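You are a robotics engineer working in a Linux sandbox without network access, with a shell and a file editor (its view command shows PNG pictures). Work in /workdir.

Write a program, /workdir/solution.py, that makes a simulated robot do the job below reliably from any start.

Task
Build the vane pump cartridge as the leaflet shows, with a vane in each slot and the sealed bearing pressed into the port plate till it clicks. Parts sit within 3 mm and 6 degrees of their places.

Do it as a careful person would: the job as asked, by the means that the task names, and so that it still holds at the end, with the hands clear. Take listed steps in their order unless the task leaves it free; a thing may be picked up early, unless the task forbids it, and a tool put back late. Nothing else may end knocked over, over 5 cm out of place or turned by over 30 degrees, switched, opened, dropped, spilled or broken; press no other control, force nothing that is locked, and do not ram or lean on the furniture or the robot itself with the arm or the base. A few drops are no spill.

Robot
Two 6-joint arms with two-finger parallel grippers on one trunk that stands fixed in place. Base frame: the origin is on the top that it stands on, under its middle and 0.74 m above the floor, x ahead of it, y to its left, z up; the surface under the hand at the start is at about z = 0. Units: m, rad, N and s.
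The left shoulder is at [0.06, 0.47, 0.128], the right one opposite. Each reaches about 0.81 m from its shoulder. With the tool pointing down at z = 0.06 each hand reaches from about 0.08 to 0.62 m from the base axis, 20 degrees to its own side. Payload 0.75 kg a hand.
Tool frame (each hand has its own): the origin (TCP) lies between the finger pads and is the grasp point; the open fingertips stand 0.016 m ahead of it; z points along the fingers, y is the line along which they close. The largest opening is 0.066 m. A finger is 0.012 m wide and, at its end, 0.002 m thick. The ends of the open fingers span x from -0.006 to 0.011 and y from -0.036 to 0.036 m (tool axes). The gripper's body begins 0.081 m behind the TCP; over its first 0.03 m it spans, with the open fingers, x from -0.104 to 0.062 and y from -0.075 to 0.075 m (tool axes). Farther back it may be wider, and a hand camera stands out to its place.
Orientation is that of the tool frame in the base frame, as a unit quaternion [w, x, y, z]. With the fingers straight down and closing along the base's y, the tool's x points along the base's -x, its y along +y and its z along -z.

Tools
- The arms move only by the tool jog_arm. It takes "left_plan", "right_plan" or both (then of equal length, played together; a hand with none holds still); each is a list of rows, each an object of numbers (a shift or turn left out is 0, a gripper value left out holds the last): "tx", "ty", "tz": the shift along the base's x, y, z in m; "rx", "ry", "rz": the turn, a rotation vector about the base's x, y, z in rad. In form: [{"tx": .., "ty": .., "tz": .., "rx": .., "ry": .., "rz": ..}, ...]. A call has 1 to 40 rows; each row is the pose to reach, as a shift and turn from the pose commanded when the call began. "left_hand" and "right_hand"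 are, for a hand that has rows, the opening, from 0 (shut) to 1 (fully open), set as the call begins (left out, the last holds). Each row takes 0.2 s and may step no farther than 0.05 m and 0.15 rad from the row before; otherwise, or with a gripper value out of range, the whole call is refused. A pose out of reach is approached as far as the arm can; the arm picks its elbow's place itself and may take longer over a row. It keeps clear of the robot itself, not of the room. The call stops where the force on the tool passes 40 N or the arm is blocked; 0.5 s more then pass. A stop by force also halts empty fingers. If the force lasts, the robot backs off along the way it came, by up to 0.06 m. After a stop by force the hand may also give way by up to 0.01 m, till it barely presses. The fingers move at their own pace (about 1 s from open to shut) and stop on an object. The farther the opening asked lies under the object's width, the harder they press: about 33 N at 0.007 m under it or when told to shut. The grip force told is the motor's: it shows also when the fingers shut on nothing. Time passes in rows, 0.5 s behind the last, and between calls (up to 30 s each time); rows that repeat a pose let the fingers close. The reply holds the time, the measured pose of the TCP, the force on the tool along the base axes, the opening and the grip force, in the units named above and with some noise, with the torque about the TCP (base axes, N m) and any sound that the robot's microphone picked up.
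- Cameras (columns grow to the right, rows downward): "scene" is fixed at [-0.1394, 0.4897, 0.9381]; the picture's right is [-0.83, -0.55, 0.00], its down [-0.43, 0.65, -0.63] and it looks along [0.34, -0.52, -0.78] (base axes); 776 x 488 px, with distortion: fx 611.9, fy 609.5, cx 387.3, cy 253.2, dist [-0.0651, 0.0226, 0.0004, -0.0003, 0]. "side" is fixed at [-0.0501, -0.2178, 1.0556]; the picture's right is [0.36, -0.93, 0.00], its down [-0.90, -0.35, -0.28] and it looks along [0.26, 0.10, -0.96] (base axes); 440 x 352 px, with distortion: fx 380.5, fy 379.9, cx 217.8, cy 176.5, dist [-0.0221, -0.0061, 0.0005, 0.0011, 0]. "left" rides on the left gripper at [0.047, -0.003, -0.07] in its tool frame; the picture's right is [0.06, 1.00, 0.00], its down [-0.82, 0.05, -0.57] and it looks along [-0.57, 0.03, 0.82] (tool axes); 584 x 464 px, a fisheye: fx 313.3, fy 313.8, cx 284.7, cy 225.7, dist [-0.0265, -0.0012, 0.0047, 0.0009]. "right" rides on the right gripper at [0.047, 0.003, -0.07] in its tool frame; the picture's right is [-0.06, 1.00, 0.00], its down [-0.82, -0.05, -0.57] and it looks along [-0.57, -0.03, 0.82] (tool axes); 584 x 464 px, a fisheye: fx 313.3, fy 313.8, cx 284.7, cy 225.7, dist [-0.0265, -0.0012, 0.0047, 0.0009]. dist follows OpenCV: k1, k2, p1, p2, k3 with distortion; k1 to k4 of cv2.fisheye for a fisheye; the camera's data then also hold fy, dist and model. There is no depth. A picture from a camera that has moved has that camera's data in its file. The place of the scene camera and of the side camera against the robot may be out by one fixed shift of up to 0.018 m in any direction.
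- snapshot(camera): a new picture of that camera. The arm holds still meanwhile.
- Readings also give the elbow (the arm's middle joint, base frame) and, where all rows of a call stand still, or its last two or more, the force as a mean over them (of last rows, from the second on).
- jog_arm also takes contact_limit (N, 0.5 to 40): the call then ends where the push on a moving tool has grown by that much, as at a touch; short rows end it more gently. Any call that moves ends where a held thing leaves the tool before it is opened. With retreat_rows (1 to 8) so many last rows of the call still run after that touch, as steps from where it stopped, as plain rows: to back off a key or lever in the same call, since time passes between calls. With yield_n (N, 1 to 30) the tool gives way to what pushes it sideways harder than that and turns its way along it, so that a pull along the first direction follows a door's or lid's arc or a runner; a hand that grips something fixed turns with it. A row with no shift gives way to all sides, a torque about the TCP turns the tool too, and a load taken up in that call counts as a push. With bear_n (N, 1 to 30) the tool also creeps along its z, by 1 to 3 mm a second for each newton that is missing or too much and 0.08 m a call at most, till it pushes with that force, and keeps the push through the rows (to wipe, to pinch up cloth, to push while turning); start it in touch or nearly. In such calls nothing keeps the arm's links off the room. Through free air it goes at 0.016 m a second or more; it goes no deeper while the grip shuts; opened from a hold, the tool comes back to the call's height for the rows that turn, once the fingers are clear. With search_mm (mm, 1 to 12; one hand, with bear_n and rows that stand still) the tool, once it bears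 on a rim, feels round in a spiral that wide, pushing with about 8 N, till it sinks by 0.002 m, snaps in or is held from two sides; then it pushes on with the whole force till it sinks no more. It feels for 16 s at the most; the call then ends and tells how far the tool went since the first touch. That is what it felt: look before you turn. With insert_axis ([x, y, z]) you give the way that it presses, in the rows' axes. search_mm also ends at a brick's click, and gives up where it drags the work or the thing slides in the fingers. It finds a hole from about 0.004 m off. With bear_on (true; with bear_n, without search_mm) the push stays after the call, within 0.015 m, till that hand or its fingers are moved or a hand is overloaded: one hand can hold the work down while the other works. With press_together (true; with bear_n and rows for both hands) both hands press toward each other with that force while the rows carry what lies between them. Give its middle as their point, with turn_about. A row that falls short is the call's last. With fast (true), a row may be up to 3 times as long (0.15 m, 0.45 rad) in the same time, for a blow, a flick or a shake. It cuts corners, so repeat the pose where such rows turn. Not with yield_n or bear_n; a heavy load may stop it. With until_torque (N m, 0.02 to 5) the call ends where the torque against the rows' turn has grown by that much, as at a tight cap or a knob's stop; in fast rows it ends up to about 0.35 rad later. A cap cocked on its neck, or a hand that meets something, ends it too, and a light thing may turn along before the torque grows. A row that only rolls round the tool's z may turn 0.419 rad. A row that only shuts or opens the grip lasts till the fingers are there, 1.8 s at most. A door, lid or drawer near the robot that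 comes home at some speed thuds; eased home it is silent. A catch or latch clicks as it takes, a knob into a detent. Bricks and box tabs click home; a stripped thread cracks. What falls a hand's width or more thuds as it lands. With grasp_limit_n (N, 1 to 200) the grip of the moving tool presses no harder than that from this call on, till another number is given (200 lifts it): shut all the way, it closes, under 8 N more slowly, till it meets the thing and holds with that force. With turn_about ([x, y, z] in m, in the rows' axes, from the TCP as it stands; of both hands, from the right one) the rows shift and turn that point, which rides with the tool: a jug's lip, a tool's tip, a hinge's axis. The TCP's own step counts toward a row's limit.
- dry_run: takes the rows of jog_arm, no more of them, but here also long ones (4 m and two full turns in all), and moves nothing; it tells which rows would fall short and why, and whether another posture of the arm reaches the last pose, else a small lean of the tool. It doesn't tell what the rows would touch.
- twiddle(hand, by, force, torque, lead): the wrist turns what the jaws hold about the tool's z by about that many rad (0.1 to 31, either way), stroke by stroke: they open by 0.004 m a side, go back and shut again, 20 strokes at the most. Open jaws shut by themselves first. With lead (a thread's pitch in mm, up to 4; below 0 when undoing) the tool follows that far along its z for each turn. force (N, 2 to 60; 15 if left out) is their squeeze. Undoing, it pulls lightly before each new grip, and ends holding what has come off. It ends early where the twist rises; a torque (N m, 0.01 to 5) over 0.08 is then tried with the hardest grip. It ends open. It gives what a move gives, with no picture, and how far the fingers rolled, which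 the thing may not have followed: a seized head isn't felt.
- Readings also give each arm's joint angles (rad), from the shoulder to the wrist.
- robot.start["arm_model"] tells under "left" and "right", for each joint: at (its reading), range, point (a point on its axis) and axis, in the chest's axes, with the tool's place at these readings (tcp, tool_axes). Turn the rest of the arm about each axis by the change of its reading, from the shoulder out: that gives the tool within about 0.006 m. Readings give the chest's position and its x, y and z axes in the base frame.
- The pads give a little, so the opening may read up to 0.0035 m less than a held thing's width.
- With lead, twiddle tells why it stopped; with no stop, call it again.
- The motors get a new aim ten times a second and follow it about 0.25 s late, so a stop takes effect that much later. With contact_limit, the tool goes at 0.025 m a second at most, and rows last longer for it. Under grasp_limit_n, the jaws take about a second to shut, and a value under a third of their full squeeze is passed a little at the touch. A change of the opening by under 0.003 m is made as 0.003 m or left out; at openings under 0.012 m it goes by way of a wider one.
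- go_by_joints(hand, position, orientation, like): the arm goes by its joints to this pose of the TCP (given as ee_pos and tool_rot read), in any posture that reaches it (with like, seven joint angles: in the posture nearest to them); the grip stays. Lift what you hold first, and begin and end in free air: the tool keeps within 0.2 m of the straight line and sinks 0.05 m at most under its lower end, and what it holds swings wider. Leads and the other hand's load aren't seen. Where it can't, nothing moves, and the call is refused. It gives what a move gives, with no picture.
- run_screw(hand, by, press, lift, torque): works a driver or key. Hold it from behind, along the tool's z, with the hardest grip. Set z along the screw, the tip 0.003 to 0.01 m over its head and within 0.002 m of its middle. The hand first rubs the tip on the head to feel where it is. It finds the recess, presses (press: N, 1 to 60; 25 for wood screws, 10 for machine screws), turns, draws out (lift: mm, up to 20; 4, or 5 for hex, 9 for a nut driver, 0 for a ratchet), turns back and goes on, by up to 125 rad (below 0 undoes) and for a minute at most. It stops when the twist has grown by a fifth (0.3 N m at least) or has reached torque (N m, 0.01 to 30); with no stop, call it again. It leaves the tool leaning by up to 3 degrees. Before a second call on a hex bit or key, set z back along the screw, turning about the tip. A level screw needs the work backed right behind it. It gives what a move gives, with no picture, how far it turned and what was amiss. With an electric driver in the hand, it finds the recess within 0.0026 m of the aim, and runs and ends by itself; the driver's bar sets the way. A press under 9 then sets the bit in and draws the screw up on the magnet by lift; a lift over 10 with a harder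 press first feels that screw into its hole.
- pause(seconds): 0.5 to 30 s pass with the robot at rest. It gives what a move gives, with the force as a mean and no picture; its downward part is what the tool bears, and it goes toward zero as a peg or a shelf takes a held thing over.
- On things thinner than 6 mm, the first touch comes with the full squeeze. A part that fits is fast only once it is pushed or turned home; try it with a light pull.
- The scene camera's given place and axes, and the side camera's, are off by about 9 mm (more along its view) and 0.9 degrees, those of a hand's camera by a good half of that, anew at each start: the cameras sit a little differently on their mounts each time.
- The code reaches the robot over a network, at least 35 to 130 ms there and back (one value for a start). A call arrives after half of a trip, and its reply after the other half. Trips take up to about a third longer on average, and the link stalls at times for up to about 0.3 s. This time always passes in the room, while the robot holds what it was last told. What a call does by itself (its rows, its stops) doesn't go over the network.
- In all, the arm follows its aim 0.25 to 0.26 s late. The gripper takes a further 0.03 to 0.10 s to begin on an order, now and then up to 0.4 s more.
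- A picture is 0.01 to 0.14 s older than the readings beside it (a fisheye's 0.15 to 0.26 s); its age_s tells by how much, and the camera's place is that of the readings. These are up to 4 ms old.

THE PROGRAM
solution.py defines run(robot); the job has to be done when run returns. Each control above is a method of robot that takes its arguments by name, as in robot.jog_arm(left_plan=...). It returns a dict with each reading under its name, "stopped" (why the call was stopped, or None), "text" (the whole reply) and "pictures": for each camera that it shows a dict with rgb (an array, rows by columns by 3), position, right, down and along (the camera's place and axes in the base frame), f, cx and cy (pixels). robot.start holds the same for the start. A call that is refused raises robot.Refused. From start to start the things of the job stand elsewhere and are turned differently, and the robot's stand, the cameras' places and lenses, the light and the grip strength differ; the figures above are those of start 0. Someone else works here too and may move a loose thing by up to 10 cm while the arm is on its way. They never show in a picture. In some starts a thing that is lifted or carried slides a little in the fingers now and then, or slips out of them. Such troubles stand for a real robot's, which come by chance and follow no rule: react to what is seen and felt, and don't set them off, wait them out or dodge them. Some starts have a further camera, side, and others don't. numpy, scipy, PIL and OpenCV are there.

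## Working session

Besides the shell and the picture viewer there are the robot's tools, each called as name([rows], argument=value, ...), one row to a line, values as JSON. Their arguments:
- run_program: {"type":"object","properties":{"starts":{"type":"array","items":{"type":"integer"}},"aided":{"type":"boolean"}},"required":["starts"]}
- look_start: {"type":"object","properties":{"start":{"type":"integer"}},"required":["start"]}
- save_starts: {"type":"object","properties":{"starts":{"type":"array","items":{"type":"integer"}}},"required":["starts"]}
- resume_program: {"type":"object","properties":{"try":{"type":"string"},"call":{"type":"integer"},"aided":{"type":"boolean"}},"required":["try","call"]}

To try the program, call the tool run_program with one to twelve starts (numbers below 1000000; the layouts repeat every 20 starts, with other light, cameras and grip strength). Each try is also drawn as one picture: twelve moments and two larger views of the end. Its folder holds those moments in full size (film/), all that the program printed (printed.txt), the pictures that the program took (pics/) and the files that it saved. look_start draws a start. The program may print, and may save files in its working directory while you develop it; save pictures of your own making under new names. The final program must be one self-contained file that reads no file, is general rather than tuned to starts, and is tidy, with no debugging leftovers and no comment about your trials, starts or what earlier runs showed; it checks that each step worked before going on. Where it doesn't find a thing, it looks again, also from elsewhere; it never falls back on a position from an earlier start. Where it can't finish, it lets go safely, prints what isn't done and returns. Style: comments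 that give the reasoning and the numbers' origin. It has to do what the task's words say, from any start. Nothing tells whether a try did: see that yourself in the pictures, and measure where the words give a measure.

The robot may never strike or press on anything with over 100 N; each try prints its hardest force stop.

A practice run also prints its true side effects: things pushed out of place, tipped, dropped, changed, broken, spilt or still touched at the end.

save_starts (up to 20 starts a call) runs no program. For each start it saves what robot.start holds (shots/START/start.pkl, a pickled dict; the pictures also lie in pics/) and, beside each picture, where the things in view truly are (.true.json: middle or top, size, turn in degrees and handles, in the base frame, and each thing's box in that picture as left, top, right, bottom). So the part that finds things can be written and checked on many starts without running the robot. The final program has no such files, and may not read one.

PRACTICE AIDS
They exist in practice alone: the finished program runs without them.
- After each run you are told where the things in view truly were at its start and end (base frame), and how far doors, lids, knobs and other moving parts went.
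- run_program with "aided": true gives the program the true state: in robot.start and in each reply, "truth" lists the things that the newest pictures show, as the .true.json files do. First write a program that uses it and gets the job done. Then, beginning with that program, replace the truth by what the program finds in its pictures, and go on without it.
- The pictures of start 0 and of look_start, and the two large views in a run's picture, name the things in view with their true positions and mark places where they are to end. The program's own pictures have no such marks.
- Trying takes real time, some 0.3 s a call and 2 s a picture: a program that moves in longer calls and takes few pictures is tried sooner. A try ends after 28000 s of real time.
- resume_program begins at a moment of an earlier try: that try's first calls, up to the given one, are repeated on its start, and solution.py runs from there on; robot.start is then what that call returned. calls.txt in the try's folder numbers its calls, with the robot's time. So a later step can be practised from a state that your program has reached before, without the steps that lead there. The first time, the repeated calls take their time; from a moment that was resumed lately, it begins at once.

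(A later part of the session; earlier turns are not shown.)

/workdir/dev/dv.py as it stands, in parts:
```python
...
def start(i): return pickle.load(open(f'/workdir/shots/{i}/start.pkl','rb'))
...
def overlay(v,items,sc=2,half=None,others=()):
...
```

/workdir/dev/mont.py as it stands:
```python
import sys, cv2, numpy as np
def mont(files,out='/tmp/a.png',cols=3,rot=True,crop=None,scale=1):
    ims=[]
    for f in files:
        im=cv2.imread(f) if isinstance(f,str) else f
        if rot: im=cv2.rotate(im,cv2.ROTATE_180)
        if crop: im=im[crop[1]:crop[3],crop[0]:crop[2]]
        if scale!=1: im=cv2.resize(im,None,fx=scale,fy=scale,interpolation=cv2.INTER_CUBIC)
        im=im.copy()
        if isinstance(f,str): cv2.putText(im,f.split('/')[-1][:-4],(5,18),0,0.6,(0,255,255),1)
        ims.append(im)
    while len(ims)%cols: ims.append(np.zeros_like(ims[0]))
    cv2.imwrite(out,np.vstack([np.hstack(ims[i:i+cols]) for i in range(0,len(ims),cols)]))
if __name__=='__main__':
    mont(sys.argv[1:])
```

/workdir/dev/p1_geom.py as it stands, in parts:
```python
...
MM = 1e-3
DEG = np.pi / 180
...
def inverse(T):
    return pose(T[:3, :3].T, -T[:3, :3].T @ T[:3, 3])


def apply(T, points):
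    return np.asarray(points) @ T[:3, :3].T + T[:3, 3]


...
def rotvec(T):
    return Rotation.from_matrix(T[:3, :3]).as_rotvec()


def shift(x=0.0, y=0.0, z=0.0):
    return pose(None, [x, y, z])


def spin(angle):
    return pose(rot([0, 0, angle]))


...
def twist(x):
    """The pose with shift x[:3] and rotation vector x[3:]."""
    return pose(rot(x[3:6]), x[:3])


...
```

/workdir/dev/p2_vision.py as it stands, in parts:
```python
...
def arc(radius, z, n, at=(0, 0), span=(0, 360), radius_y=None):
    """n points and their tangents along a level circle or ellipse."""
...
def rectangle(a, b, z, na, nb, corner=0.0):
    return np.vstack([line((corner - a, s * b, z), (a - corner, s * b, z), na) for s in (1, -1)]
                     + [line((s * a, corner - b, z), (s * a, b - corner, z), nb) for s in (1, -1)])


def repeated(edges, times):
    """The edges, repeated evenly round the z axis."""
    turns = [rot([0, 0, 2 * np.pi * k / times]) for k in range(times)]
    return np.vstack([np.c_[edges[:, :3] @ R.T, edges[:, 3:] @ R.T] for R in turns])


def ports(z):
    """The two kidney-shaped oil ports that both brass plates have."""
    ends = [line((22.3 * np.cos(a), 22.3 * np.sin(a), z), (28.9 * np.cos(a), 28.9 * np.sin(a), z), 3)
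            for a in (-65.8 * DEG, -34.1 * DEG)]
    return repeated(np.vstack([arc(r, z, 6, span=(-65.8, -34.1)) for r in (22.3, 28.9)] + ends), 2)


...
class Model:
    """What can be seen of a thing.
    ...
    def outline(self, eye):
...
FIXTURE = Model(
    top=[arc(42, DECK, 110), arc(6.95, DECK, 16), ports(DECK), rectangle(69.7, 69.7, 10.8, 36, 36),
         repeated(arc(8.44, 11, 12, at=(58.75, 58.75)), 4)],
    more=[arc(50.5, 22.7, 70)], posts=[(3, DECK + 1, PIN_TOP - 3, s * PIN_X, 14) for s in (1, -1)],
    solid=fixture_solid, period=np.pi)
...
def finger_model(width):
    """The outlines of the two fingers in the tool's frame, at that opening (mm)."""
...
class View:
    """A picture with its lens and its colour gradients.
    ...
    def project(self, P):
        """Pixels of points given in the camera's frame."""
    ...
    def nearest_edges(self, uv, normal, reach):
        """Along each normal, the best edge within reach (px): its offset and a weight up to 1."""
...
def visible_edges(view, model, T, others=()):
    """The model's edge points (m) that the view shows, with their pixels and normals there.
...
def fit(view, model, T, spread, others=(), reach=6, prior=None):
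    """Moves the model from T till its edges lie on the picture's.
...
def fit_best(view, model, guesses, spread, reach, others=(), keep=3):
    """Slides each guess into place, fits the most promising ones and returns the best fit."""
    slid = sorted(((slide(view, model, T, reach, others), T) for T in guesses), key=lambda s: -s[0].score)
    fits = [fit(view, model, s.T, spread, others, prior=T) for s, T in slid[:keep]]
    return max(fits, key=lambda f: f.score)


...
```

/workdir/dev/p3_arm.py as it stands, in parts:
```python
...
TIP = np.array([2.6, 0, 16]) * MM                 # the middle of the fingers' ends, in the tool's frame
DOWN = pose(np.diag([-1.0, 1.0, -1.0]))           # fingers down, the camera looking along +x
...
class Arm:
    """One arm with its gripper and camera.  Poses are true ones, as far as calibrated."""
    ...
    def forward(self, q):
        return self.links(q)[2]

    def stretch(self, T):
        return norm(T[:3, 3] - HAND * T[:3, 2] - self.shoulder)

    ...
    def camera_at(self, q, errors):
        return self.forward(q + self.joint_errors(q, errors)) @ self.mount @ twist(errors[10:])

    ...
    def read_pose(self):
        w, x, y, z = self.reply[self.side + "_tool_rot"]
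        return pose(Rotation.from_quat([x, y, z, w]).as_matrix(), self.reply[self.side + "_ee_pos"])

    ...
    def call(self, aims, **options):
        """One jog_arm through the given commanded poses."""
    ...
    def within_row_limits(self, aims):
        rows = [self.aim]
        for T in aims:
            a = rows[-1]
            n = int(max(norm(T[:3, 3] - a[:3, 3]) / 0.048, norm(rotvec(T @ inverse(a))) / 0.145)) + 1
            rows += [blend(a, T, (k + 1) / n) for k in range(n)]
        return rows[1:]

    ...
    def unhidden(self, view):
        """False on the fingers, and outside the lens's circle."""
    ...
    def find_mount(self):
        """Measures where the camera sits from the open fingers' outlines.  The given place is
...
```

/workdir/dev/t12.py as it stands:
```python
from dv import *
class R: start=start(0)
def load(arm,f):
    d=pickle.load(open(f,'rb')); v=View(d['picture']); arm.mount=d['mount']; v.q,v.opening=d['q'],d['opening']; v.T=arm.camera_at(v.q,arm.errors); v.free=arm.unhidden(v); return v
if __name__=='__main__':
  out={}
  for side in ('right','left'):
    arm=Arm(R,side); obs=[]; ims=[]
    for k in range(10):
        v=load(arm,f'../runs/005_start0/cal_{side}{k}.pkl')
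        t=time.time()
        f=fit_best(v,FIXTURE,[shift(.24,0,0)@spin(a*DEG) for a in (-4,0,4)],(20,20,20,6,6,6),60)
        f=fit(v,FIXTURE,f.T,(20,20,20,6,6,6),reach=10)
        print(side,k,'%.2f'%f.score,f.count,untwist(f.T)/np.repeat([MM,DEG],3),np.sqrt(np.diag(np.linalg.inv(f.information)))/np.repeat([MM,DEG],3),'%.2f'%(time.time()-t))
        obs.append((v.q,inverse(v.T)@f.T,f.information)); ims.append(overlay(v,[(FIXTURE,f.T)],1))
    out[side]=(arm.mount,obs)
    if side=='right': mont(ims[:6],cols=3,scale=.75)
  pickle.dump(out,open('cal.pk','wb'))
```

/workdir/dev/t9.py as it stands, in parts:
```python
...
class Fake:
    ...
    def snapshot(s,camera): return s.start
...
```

```bash
cd /workdir/dev
cat > e7.py <<'E'

import pickle, time
np.set_printoptions(suppress=True,precision=2,linewidth=170)
def keep(robot,arm,name):
    r=robot.snapshot(camera=arm.side); p=r['pictures'][arm.side]
    pickle.dump(dict(picture=p,side=arm.side,q=arm.q,opening=arm.opening,mount=arm.mount),open(name+'.pkl','wb'))
    cv2.imwrite(name+'.png',p['rgb'][:,:,::-1])
def dry(arm,Ts):
    rows=[dict(zip(("tx","ty","tz","rx","ry","rz"),map(float,np.r_[T[:3,3]-arm.aim[:3,3],rotvec(T@inverse(arm.aim))]))) for T in Ts]
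    return arm.robot.dry_run(**{arm.side+'_plan':rows})
def gbj(arm,T):
    x,y,z,w=Rotation.from_matrix(T[:3,:3]).as_quat()
    arm.reply=arm.robot.go_by_joints(hand=arm.side,position=list(map(float,T[:3,3])),orientation=[w,x,y,z],like=arm.reply[arm.side+'_joint angles']); arm.aim=T
    print('gbj',arm.reply['stopped'],arm.reply['clock'],(arm.read_pose()-T)[:3,3]/MM)
def run(robot):
  for side in ('right','left'):
    arm=Arm(robot,side); s=arm.sense; arm.find_mount(); home=arm.aim
    gbj(arm,arm.aim)
    T=shift(.24,-.08*s,.16)@spin(60*DEG*s)@DOWN
    arm.call(arm.within_row_limits([T]))
    if side=='right':
      for y in (.02,.03,.035,.04,.045,.05,.055):
        G=shift(.29,y,.14)@spin(60*DEG)@DOWN
        print('%.4f'%arm.stretch(G),dry(arm,[G])['text'][:150])
      for yaw in (0,90,180-10):
        for h in (0.16,0.06):
          Ts=[shift(.2,0,h)@spin(yaw*DEG)@DOWN]+[shift(x,0,h)@spin(yaw*DEG)@DOWN for x in np.arange(.17,.05,-.01)]
          print(yaw,h,dry(arm,[shift(.2,-.05,h)@spin((yaw+60)/2*DEG)@DOWN]+Ts)['text'][:200])
      G=shift(.29,.07,.16)@spin(60*DEG)@DOWN
      print(arm.call(arm.within_row_limits([G])),arm.reply['text'][:300],{k:v for k,v in arm.reply.items() if 'left' not in k and k not in('text','pictures')})
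      gbj(arm,T)
    for k,(X,yaw,op) in enumerate([((.24,-.012*s,.062),s*90,20),((.24+.03,-.045*s,.027),s*90,20)]):
        T=shift(X[0],X[1]-(0 if k==0 else .015*s),X[2]+.06)@spin(yaw*DEG)@DOWN
        arm.call(arm.within_row_limits([shift(0,0,.03)@T,T]),**{side+'_hand':op/66})
        for z in np.arange(36,80,4):
            arm.call([shift(0,0,-z*MM)@T]*2)
            print(k,z,'lag',(arm.read_pose()-arm.aim)[:3,3]/MM,'z %.1f'%(arm.read_pose()[2,3]/MM),arm.reply[side+'_force'],arm.opening)
            if z in (44,60,76): keep(robot,arm,f'touch_{side}{k}_{z}')
        arm.call(arm.within_row_limits([shift(0,0,.05)@T]))
    arm.call(arm.within_row_limits([shift(.3,-.4*s,.25)@DOWN]))
E
cat p1_geom.py p2_vision.py p3_arm.py e7.py > ../solution.py
```

```text
(no output)
```

run_program(starts=[0])

```text
start 0: the program ran to its end; ended at 70 s after 87 calls; force stops 0; side effects: none; picture: runs/008_start0/film.png
truly, at the start (base frame, m): cam ring middle [0.161, 0.188, 0.012], turned 87.0 degrees; slotted rotor middle [0.391, 0.188, 0.036], turned 44.0 degrees; carbon vane middle [0.204, -0.12, 0.016], turned -30.0 degrees; carbon vane middle [0.188, -0.148, 0.016], turned -30.0 degrees; carbon vane middle [0.172, -0.175, 0.016], turned -30.0 degrees; carbon vane middle [0.156, -0.203, 0.016], turned -30.0 degrees; carbon vane middle [0.14, -0.231, 0.016], turned -30.0 degrees; carbon vane middle [0.124, -0.258, 0.016], turned -30.0 degrees; port plate middle [0.358, -0.176, 0.01], turned 64.0 degrees; sealed bearing middle [0.343, -0.375, 0.005], turned -66.0 degrees; rotor block middle [0.27, 0.285, 0.008], turned -90.0 degrees; vane rack middle [0.164, -0.189, 0.006], turned -120.0 degrees; vane sets carton middle [0.68, 0.51, 0.025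], turned -94.0 degrees; leaflet middle [0.565, -0.081, 0.133], turned -92.0 degrees
truly, at the end (base frame, m): cam ring middle [0.161, 0.188, 0.012], turned 87.0 degrees; slotted rotor middle [0.391, 0.188, 0.036], turned 44.0 degrees; carbon vane middle [0.204, -0.12, 0.016], turned -30.0 degrees; carbon vane middle [0.188, -0.148, 0.016], turned -30.0 degrees; carbon vane middle [0.172, -0.175, 0.016], turned -30.0 degrees; carbon vane middle [0.156, -0.203, 0.016], turned -30.0 degrees; carbon vane middle [0.14, -0.231, 0.016], turned -30.0 degrees; carbon vane middle [0.124, -0.258, 0.016], turned -30.0 degrees; port plate middle [0.358, -0.176, 0.01], turned 64.0 degrees; sealed bearing middle [0.343, -0.375, 0.005], turned -66.0 degrees; rotor block middle [0.27, 0.285, 0.008], turned -90.0 degrees; vane rack middle [0.164, -0.189, 0.006], turned -120.0 degrees; leaflet middle [0.565, -0.081, 0.133], turned -92.0 degrees
2 -12.8]
0 36 lag [ 1.5 -2.  -4.3] z 81.7 [0.6, 1.7, 3.6] 20.2
0 40 lag [ 1.5 -2.2 -4.8] z 77.2 [2.3, 2.0, 3.9] 20.2
0 44 lag [ 1.4 -2.  -4.1] z 73.9 [0.8, 1.5, 4.2] 20.2
0 48 lag [ 1.2 -2.3 -4.5] z 69.5 [0.0, 1.9, 3.5] 20.2
0 52 lag [ 1.2 -1.7 -4. ] z 66.0 [0.9, 2.5, 5.5] 20.2
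0 56 lag [ 1.2 -1.7 -0.1] z 65.9 [2.5, 4.8, 12.1] 20.2
0 60 lag [ 1.2 -1.7  3.9] z 65.9 [1.5, 2.6, 16.5] 20.5
0 64 lag [ 1.2 -1.8  7.9] z 65.9 [-0.2, -0.3, 18.4] 20.5
0 68 lag [ 1.2 -1.8 11.9] z 65.9 [-0.4, -2.9, 23.9] 20.5
0 72 lag [ 1.2 -1.9 15.9] z 65.9 [-1.6, -2.9, 27.1] 20.9
0 76 lag [ 1.2 -1.9 19.9] z 65.9 [-0.4, -3.9, 31.0] 20.9
1 36 lag [-2.   0.4 -4.6] z 46.4 [0.5, 2.4, 4.2] 20.2
1 40 lag [-1.7  0.9 -4.4] z 42.6 [0.4, 2.2, 3.0] 20.2
1 44 lag [-1.7  0.8 -4.4] z 38.6 [-0.1, 2.4, 4.3] 20.2
1 48 lag [-1.9  0.4 -3.9] z 35.1 [0.4, 1.8, 4.0] 20.2
1 52 lag [-2.1 -0.3 -4. ] z 31.0 [0.9, 2.1, 3.5] 20.2
1 56 lag [-2.1 -0.4 -1.6] z 29.4 [0.3, 2.4, 9.6] 20.5
1 60 lag [-2.1 -0.4  2.3] z 29.3 [1.5, 1.9, 13.7] 20.9
1 64 lag [-2.1 -0.4  6.3] z 29.3 [-1.5, -1.4, 20.3] 20.9
1 68 lag [-2.  -0.5 10.3] z 29.3 [-1.6, -3.3, 22.5] 20.9
1 72 lag [-2.  -0.4 14.3] z 29.3 [-3.7, -5.7, 28.3] 21.2
1 76 lag [-1.9 -0.5 18.3] z 29.3 [-3.4, -6.9, 34.1] 21.2
gbj None 37.6 [ 0.4  0.  -1.6]
0 36 lag [ 3.6  1.8 -4.8] z 81.2 [1.5, -0.7, 3.4] 20.2
0 40 lag [ 2.9  1.3 -4.5] z 77.5 [0.1, -1.4, 3.7] 20.2
0 44 lag [ 2.7  1.2 -4.6] z 73.4 [1.7, -0.8, 3.8] 20.2
0 48 lag [ 2.2  2.1 -5.2] z 68.8 [1.0, -1.7, 3.5] 20.2
0 52 lag [ 1.8  1.9 -4.3] z 65.7 [1.1, -1.6, 4.2] 20.2
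0 56 lag [ 0.   0.9 -3.9] z 62.1 [0.6, -1.6, 4.2] 20.2
0 60 lag [-0.1  0.8 -0.5] z 61.5 [2.1, -4.2, 10.8] 19.8
0 64 lag [0.  0.8 3.5] z 61.5 [1.1, -2.5, 15.4] 19.8
0 68 lag [0.  1.  7.4] z 61.4 [1.4, -1.5, 17.1] 19.8
0 72 lag [ 0.   1.  11.4] z 61.4 [-1.7, 2.2, 22.2] 19.8
0 76 lag [ 0.2  1.1 15.4] z 61.4 [-0.2, 2.7, 27.6] 20.2
1 36 lag [-2.7 -0.4 -2.7] z 48.3 [0.4, -2.0, 3.9] 20.2
1 40 lag [-2.5 -0.5 -4.4] z 42.6 [0.3, -2.1, 3.4] 20.2
1 44 lag [-2.3 -0.6 -4.2] z 38.8 [0.4, -2.0, 3.7] 20.2
1 48 lag [-2.5  0.4 -4.6] z 34.4 [-0.2, -2.9, 3.2] 20.2
1 52 lag [-2.1 -0.3 -4.1] z 30.9 [0.9, -2.5, 2.7] 20.2
1 56 lag [-2.5  0.4 -4.3] z 26.7 [-0.7, -2.2, 3.7] 20.2
1 60 lag [-2.3  0.3 -1. ] z 26.0 [0.3, -2.0, 8.6] 20.2
1 64 lag [-2.1  0.3  3. ] z 26.0 [-1.0, -0.1, 15.1] 19.8
1 68 lag [-2.   0.3  6.9] z 25.9 [-2.1, 2.3, 19.9] 19.4
1 72 lag [-1.9  0.3 10.9] z 25.9 [-3.9, 3.5, 24.6] 19.099999999999998
1 76 lag [-1.8  0.4 14.8] z 25.8 [-4.6, 6.0, 29.7] 19.099999999999998
```

```bash
cd /workdir; head -c 7000 runs/008_start0/printed.txt
```

```text
gbj None 1.0 [ 0.3  0.5 -1.3]
0.5813 every row is in reach
0.5897 every row is in reach
0.5940 every row is in reach
0.5982 every row is in reach
0.6025 every row is in reach
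0.6068 every row is in reach
0.6111 right hand would fall short: row 1 (row 1: the arm is stretched; short by 0.005 m and 0.0 rad; no clear posture reaches the last pose from here; it do
0 0.16 every row is in reach
0 0.06 right hand would fall short: row 14 (row 14: the arm would meet the robot's body; short by 0.007 m and 0.0 rad; no clear posture reaches the last pose from here; it does with the tool turned by [-0.26
90 0.16 every row is in reach
90 0.06 right hand would fall short: row 12, 13, 14 (row 12: the arm would meet the robot's body; short by 0.01 m and 0.0 rad; no clear posture reaches the last pose from here)
170 0.16 right hand would fall short: row 13, 14 (row 13: the arm would meet the robot's body; short by 0.005 m and 0.0 rad; no clear posture reaches the last pose from here; it does with the tool turned by [-
170 0.06 right hand would fall short: row 10, 11, 12, 13, 14 (row 10: the arm would meet the robot's body; short by 0.009 m and 0.0 rad; no clear posture reaches the last pose from here; it does with the tool 
True clock: 5.3
left_ee_pos: [0.3954, 0.4704, 0.2715]
left_tool_rot: [-0.01, -0.002, 1.0, 0.002]
left_force: [0.8, 0.2, -0.1]
left_ft_torque: [-0.04, 0.0, 0.0]
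left_grip_width: 0.0659
left_grip_force: 0.1
left_joint angles: [0.002, -0.058, 0.0, 1.492, -0.003, 1.726, 0.003]
left_elbow: [0.1021, 0.47, 0.43 {'stopped': None, 'clock': 5.3, 'right_ee_pos': [0.2846, 0.042, 0.1485], 'right_tool_rot': [-0.011, -0.499, 0.867, -0.006], 'right_force': [-2.6, -9.4, -0.6], 'right_ft_torque': [0.12, -0.06, 0.09], 'right_grip_width': 0.0659, 'right_grip_force': 0.1, 'right_joint angles': [1.157, 0.965, 0.0, 0.272, 0.003, 1.93, 0.113], 'right_elbow': [0.1731, -0.2133, 0.25], 'right hand out of reach, approached as far as the arm can': 'row 4 (row 4: the arm is stretched; short by 0.028 m and 0.0 rad)', "right joints allow a turn about the tool's z of": [2.793, -3.142], 'chest position': [0.0001, -0.0, 0.128], 'chest axes': [[1.0, 0.0, 0.0], [0.0, 1.0, 0.0], [0.0, 0.0, 1.0]]}
gbj None 7.5 [ -2.9   1.2 -12.8]
0 36 lag [ 1.5 -2.  -4.3] z 81.7 [0.6, 1.7, 3.6] 20.2
0 40 lag [ 1.5 -2.2 -4.8] z 77.2 [2.3, 2.0, 3.9] 20.2
0 44 lag [ 1.4 -2.  -4.1] z 73.9 [0.8, 1.5, 4.2] 20.2
0 48 lag [ 1.2 -2.3 -4.5] z 69.5 [0.0, 1.9, 3.5] 20.2
0 52 lag [ 1.2 -1.7 -4. ] z 66.0 [0.9, 2.5, 5.5] 20.2
0 56 lag [ 1.2 -1.7 -0.1] z 65.9 [2.5, 4.8, 12.1] 20.2
0 60 lag [ 1.2 -1.7  3.9] z 65.9 [1.5, 2.6, 16.5] 20.5
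0 64 lag [ 1.2 -1.8  7.9] z 65.9 [-0.2, -0.3, 18.4] 20.5
0 68 lag [ 1.2 -1.8 11.9] z 65.9 [-0.4, -2.9, 23.9] 20.5
0 72 lag [ 1.2 -1.9 15.9] z 65.9 [-1.6, -2.9, 27.1] 20.9
0 76 lag [ 1.2 -1.9 19.9] z 65.9 [-0.4, -3.9, 31.0] 20.9
1 36 lag [-2.   0.4 -4.6] z 46.4 [0.5, 2.4, 4.2] 20.2
1 40 lag [-1.7  0.9 -4.4] z 42.6 [0.4, 2.2, 3.0] 20.2
1 44 lag [-1.7  0.8 -4.4] z 38.6 [-0.1, 2.4, 4.3] 20.2
1 48 lag [-1.9  0.4 -3.9] z 35.1 [0.4, 1.8, 4.0] 20.2
1 52 lag [-2.1 -0.3 -4. ] z 31.0 [0.9, 2.1, 3.5] 20.2
1 56 lag [-2.1 -0.4 -1.6] z 29.4 [0.3, 2.4, 9.6] 20.5
1 60 lag [-2.1 -0.4  2.3] z 29.3 [1.5, 1.9, 13.7] 20.9
1 64 lag [-2.1 -0.4  6.3] z 29.3 [-1.5, -1.4, 20.3] 20.9
1 68 lag [-2.  -0.5 10.3] z 29.3 [-1.6, -3.3, 22.5] 20.9
1 72 lag [-2.  -0.4 14.3] z 29.3 [-3.7, -5.7, 28.3] 21.2
1 76 lag [-1.9 -0.5 18.3] z 29.3 [-3.4, -6.9, 34.1] 21.2
gbj None 37.6 [ 0.4  0.  -1.6]
0 36 lag [ 3.6  1.8 -4.8] z 81.2 [1.5, -0.7, 3.4] 20.2
0 40 lag [ 2.9  1.3 -4.5] z 77.5 [0.1, -1.4, 3.7] 20.2
0 44 lag [ 2.7  1.2 -4.6] z 73.4 [1.7, -0.8, 3.8] 20.2
0 48 lag [ 2.2  2.1 -5.2] z 68.8 [1.0, -1.7, 3.5] 20.2
0 52 lag [ 1.8  1.9 -4.3] z 65.7 [1.1, -1.6, 4.2] 20.2
0 56 lag [ 0.   0.9 -3.9] z 62.1 [0.6, -1.6, 4.2] 20.2
0 60 lag [-0.1  0.8 -0.5] z 61.5 [2.1, -4.2, 10.8] 19.8
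0 64 lag [0.  0.8 3.5] z 61.5 [1.1, -2.5, 15.4] 19.8
0 68 lag [0.  1.  7.4] z 61.4 [1.4, -1.5, 17.1] 19.8
0 72 lag [ 0.   1.  11.4] z 61.4 [-1.7, 2.2, 22.2] 19.8
0 76 lag [ 0.2  1.1 15.4] z 61.4 [-0.2, 2.7, 27.6] 20.2
1 36 lag [-2.7 -0.4 -2.7] z 48.3 [0.4, -2.0, 3.9] 20.2
1 40 lag [-2.5 -0.5 -4.4] z 42.6 [0.3, -2.1, 3.4] 20.2
1 44 lag [-2.3 -0.6 -4.2] z 38.8 [0.4, -2.0, 3.7] 20.2
1 48 lag [-2.5  0.4 -4.6] z 34.4 [-0.2, -2.9, 3.2] 20.2
1 52 lag [-2.1 -0.3 -4.1] z 30.9 [0.9, -2.5, 2.7] 20.2
1 56 lag [-2.5  0.4 -4.3] z 26.7 [-0.7, -2.2, 3.7] 20.2
1 60 lag [-2.3  0.3 -1. ] z 26.0 [0.3, -2.0, 8.6] 20.2
1 64 lag [-2.1  0.3  3. ] z 26.0 [-1.0, -0.1, 15.1] 19.8
1 68 lag [-2.   0.3  6.9] z 25.9 [-2.1, 2.3, 19.9] 19.4
1 72 lag [-1.9  0.3 10.9] z 25.9 [-3.9, 3.5, 24.6] 19.099999999999998
1 76 lag [-1.8  0.4 14.8] z 25.8 [-4.6, 6.0, 29.7] 19.099999999999998
```

```bash
cd /workdir/dev
cat > t16.py <<'E'
from dv import *
from t12 import R,load
ims=[]
for side in ('right','left'):
    arm=Arm(R,side)
    for k in (0,1):
        for z in (44,60,76):
            v=load(arm,f'../runs/008_start0/touch_{side}{k}_{z}.pkl')
            f=fit_best(v,FIXTURE,[shift(.24,0,0)@spin(a*DEG) for a in (-4,0,4)],(20,20,20,6,6,6),70)
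            f=fit(v,FIXTURE,f.T,(20,20,20,6,6,6),reach=10)
            tool=inverse(f.T)@v.T@inverse(arm.mount)
            C=np.array([[x,y*(v.opening/2+1),16] for x in (-2.4,7.6) for y in (1,-1)])*MM
            print(side,k,z,'%.2f'%f.score,f.count,apply(tool,TIP)/MM,apply(tool,C)[:,2]/MM,'read z %.1f'%(apply(arm.forward(v.q),TIP)[2]/MM),'opening',v.opening)
            if z==60: 
                fm=finger_model(v.opening); ims.append(overlay(v,[(FIXTURE,f.T)],1))
mont(ims,cols=2)
E
rm /tmp/a.png; python t16.py
```

```text
right 0 44 0.80 236 [  7.25 -16.27  56.66] [56.15 57.05 56.27 57.17] read z 57.9 opening 20.2
right 0 60 0.74 228 [  7.56 -15.    48.54] [47.97 48.8  48.29 49.12] read z 49.9 opening 20.5
right 0 76 0.73 228 [  7.85 -15.04  48.57] [48.   48.97 48.16 49.13] read z 49.9 opening 20.9
right 1 44 0.64 175 [ 34.97 -61.29  21.29] [20.86 21.46 21.13 21.73] read z 22.6 opening 20.2
right 1 60 0.61 169 [ 34.31 -61.7   10.24] [ 9.98 10.37 10.12 10.5 ] read z 13.3 opening 20.9
right 1 76 0.64 169 [ 34.66 -61.59  10.17] [ 9.92 10.4   9.95 10.43] read z 13.3 opening 21.2
left 0 44 0.73 253 [ 8.23 19.43 60.19] [60.03 60.12 60.27 60.35] read z 57.4 opening 20.2
left 0 60 0.72 233 [ 5.69 18.29 48.27] [48.07 48.17 48.38 48.47] read z 45.5 opening 19.8
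left 0 76 0.70 236 [ 5.9  18.48 48.18] [48.2  48.06 48.3  48.16] read z 45.4 opening 20.2
left 1 44 0.56 172 [33.91 59.2  21.33] [21.2  21.35 21.31 21.46] read z 22.8 opening 20.2
left 1 60 0.66 161 [34.31 65.04 10.08] [ 9.97 10.1  10.06 10.19] read z 10.0 opening 20.2
left 1 76 0.62 158 [34.68 65.09 10.09] [ 9.78 10.33  9.85 10.4 ] read z 9.8 opening 19.099999999999998
```

View /tmp/a.png

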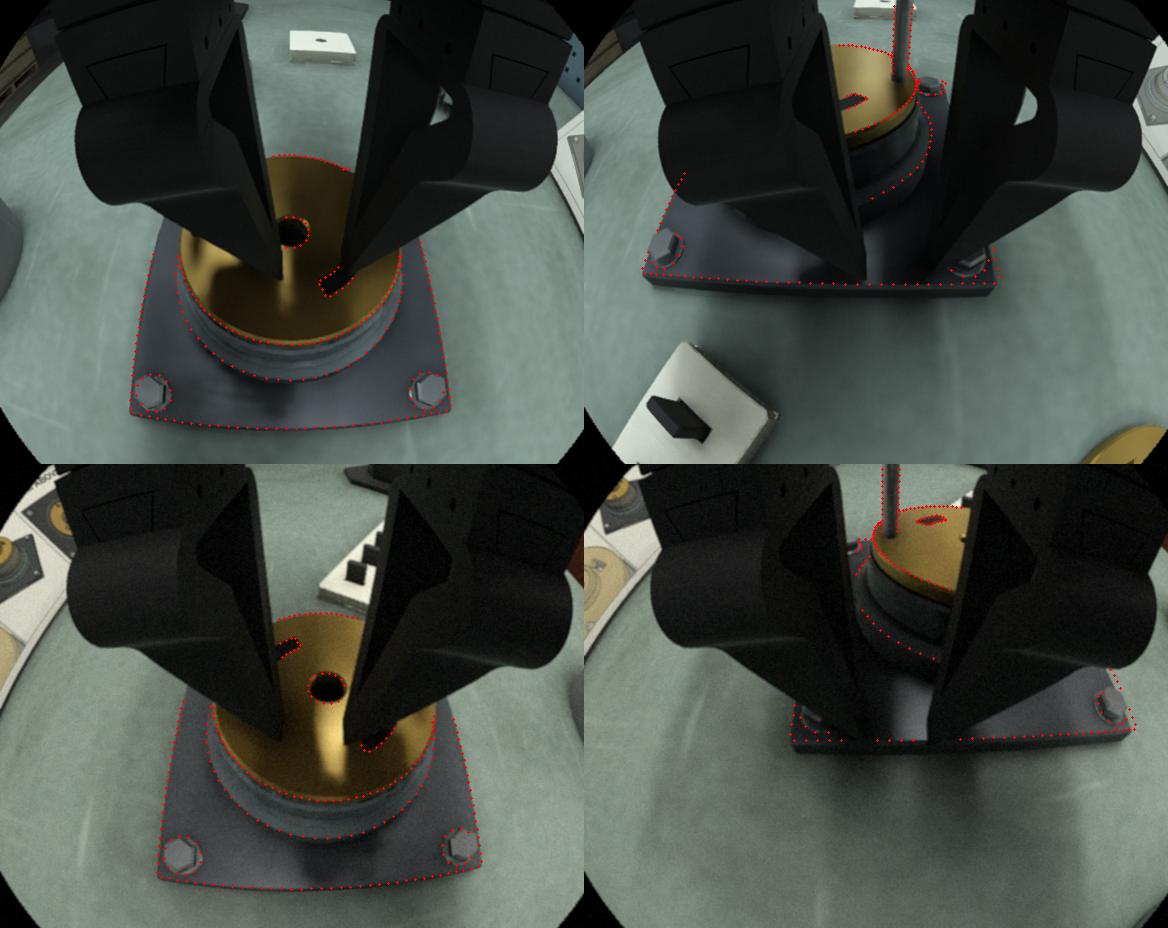

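```bash
cd /workdir/dev; cat >> dv.py <<'E'
class R0: start=None
def load(f,arm=None):
    d=pickle.load(open(f,'rb'))
    if arm is None:
        if R0.start is None: R0.start=start(0)
        arm=Arm(R0,d['side'])
    v=View(d['picture']); arm.mount=d['mount']; v.q,v.opening=d['q'],d['opening']; v.T=arm.camera_at(v.q,arm.errors); v.free=arm.unhidden(v); v.arm=arm; return v
def bundle(build,p0,views,poses,free,rounds=(3,2,1.5),others=None):
    """refine params 'free' of build(p) and per-view poses"""
    p=dict(p0); poses=list(poses)
    for r in rounds:
        m=build(p); data=[]
        for i,(v,T) in enumerate(zip(views,poses)):
            eye=inverse(inverse(v.T)@T)[:3,3]/MM; E=m.outline(eye)
            P,uv,n=visible_edges(v,m,T,others[i] if others else ())
            idx=np.array([np.argmin(((E[:,:3]*MM-x)**2).sum(1)) for x in P]); off,w=v.nearest_edges(uv,n,r)
            data.append((v,inverse(v.T)@T,eye,idx,n,(uv*n).sum(1)+off,w))
        def res(x):
            q=dict(p); q.update({k:p[k]+x[i] for i,k in enumerate(free)}); mm=build(q); o=len(free)
            return np.concatenate([((v.project(apply(C@twist(x[o+6*i:o+6*i+6]*np.repeat([MM,DEG],3)),mm.outline(eye)[idx,:3]*MM))*n).sum(1)-t)*w for i,(v,C,eye,idx,n,t,w) in enumerate(data)]+[x[:o]*.1])
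        s=least_squares(res,np.zeros(len(free)+6*len(views)),loss='cauchy',f_scale=.5,max_nfev=8)
        p.update({k:p[k]+s.x[i] for i,k in enumerate(free)}); o=len(free)
        poses=[T@twist(s.x[o+6*i:o+6*i+6]*np.repeat([MM,DEG],3)) for i,T in enumerate(poses)]
        print('cost %.1f'%s.cost,{k:round(float(p[k]),2) for k in free})
    return p,poses
E
cat > t17.py <<'E'
from dv import *
files=sorted(glob.glob('../runs/005_start0/cal_*[0134678].pkl'))+sorted(glob.glob('../runs/008_start0/touch_*0_44.pkl'))
V=[load(f) for f in files]
P=[fit(v,FIXTURE,fit_best(v,FIXTURE,[shift(.24,0,0)@spin(a*DEG) for a in (-4,0,4)],(20,20,20,6,6,6),70).T,(20,20,20,6,6,6),reach=10).T for v in V]
def build(p):
    D=45.7
    return Model(top=[arc(42,D,110),arc(p['hr'],p['hz'],16),ports(p['pz']),rectangle(p['a'],p['a'],p['az'],36,36,3),repeated(arc(p['wr'],p['wz'],12,at=(p['wx'],p['wx'])),4)],
      more=[arc(p['fr'],p['fz'],70),rectangle(p['b'],p['b'],p['bz'],30,30,3),arc(p['dr'],p['dz'],60)],posts=[(p['pr'],D+1,80,s*p['px'],14) for s in (1,-1)],solid=fixture_solid,period=np.pi)
p=dict(hr=6.95,hz=45.7,pz=45.7,a=69.7,az=10.8,wr=8.44,wz=11,wx=58.75,fr=50.5,fz=22.7,b=70,bz=.5,pr=3,px=35.6,dr=42,dz=40)
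p,P=bundle(build,p,V,P,list(p))
mont([overlay(V[i],[(build(p),P[i])],2,half=160) for i in (9,15)],cols=2)
E
rm /tmp/a.png; time python t17.py
```

```text
cost 501.7 {'hr': 6.43, 'hz': 45.17, 'pz': 46.02, 'a': 69.9, 'az': 10.13, 'wr': 8.44, 'wz': 10.61, 'wx': 58.74, 'fr': 50.56, 'fz': 21.99, 'b': 70.11, 'bz': -0.58, 'pr': 2.93, 'px': 35.45, 'dr': 41.95, 'dz': 38.4}
cost 454.1 {'hr': 6.39, 'hz': 45.07, 'pz': 45.98, 'a': 69.92, 'az': 10.08, 'wr': 8.46, 'wz': 10.53, 'wx': 58.73, 'fr': 50.57, 'fz': 21.89, 'b': 70.06, 'bz': -0.79, 'pr': 2.93, 'px': 35.46, 'dr': 41.94, 'dz': 38.19}
cost 428.4 {'hr': 6.4, 'hz': 45.01, 'pz': 45.96, 'a': 69.93, 'az': 10.07, 'wr': 8.45, 'wz': 10.45, 'wx': 58.75, 'fr': 50.6, 'fz': 21.88, 'b': 69.98, 'bz': -1.1, 'pr': 2.93, 'px': 35.47, 'dr': 41.95, 'dz': 38.15}
real	0m14.077s
user	0m18.599s
sys	0m0.351s
```

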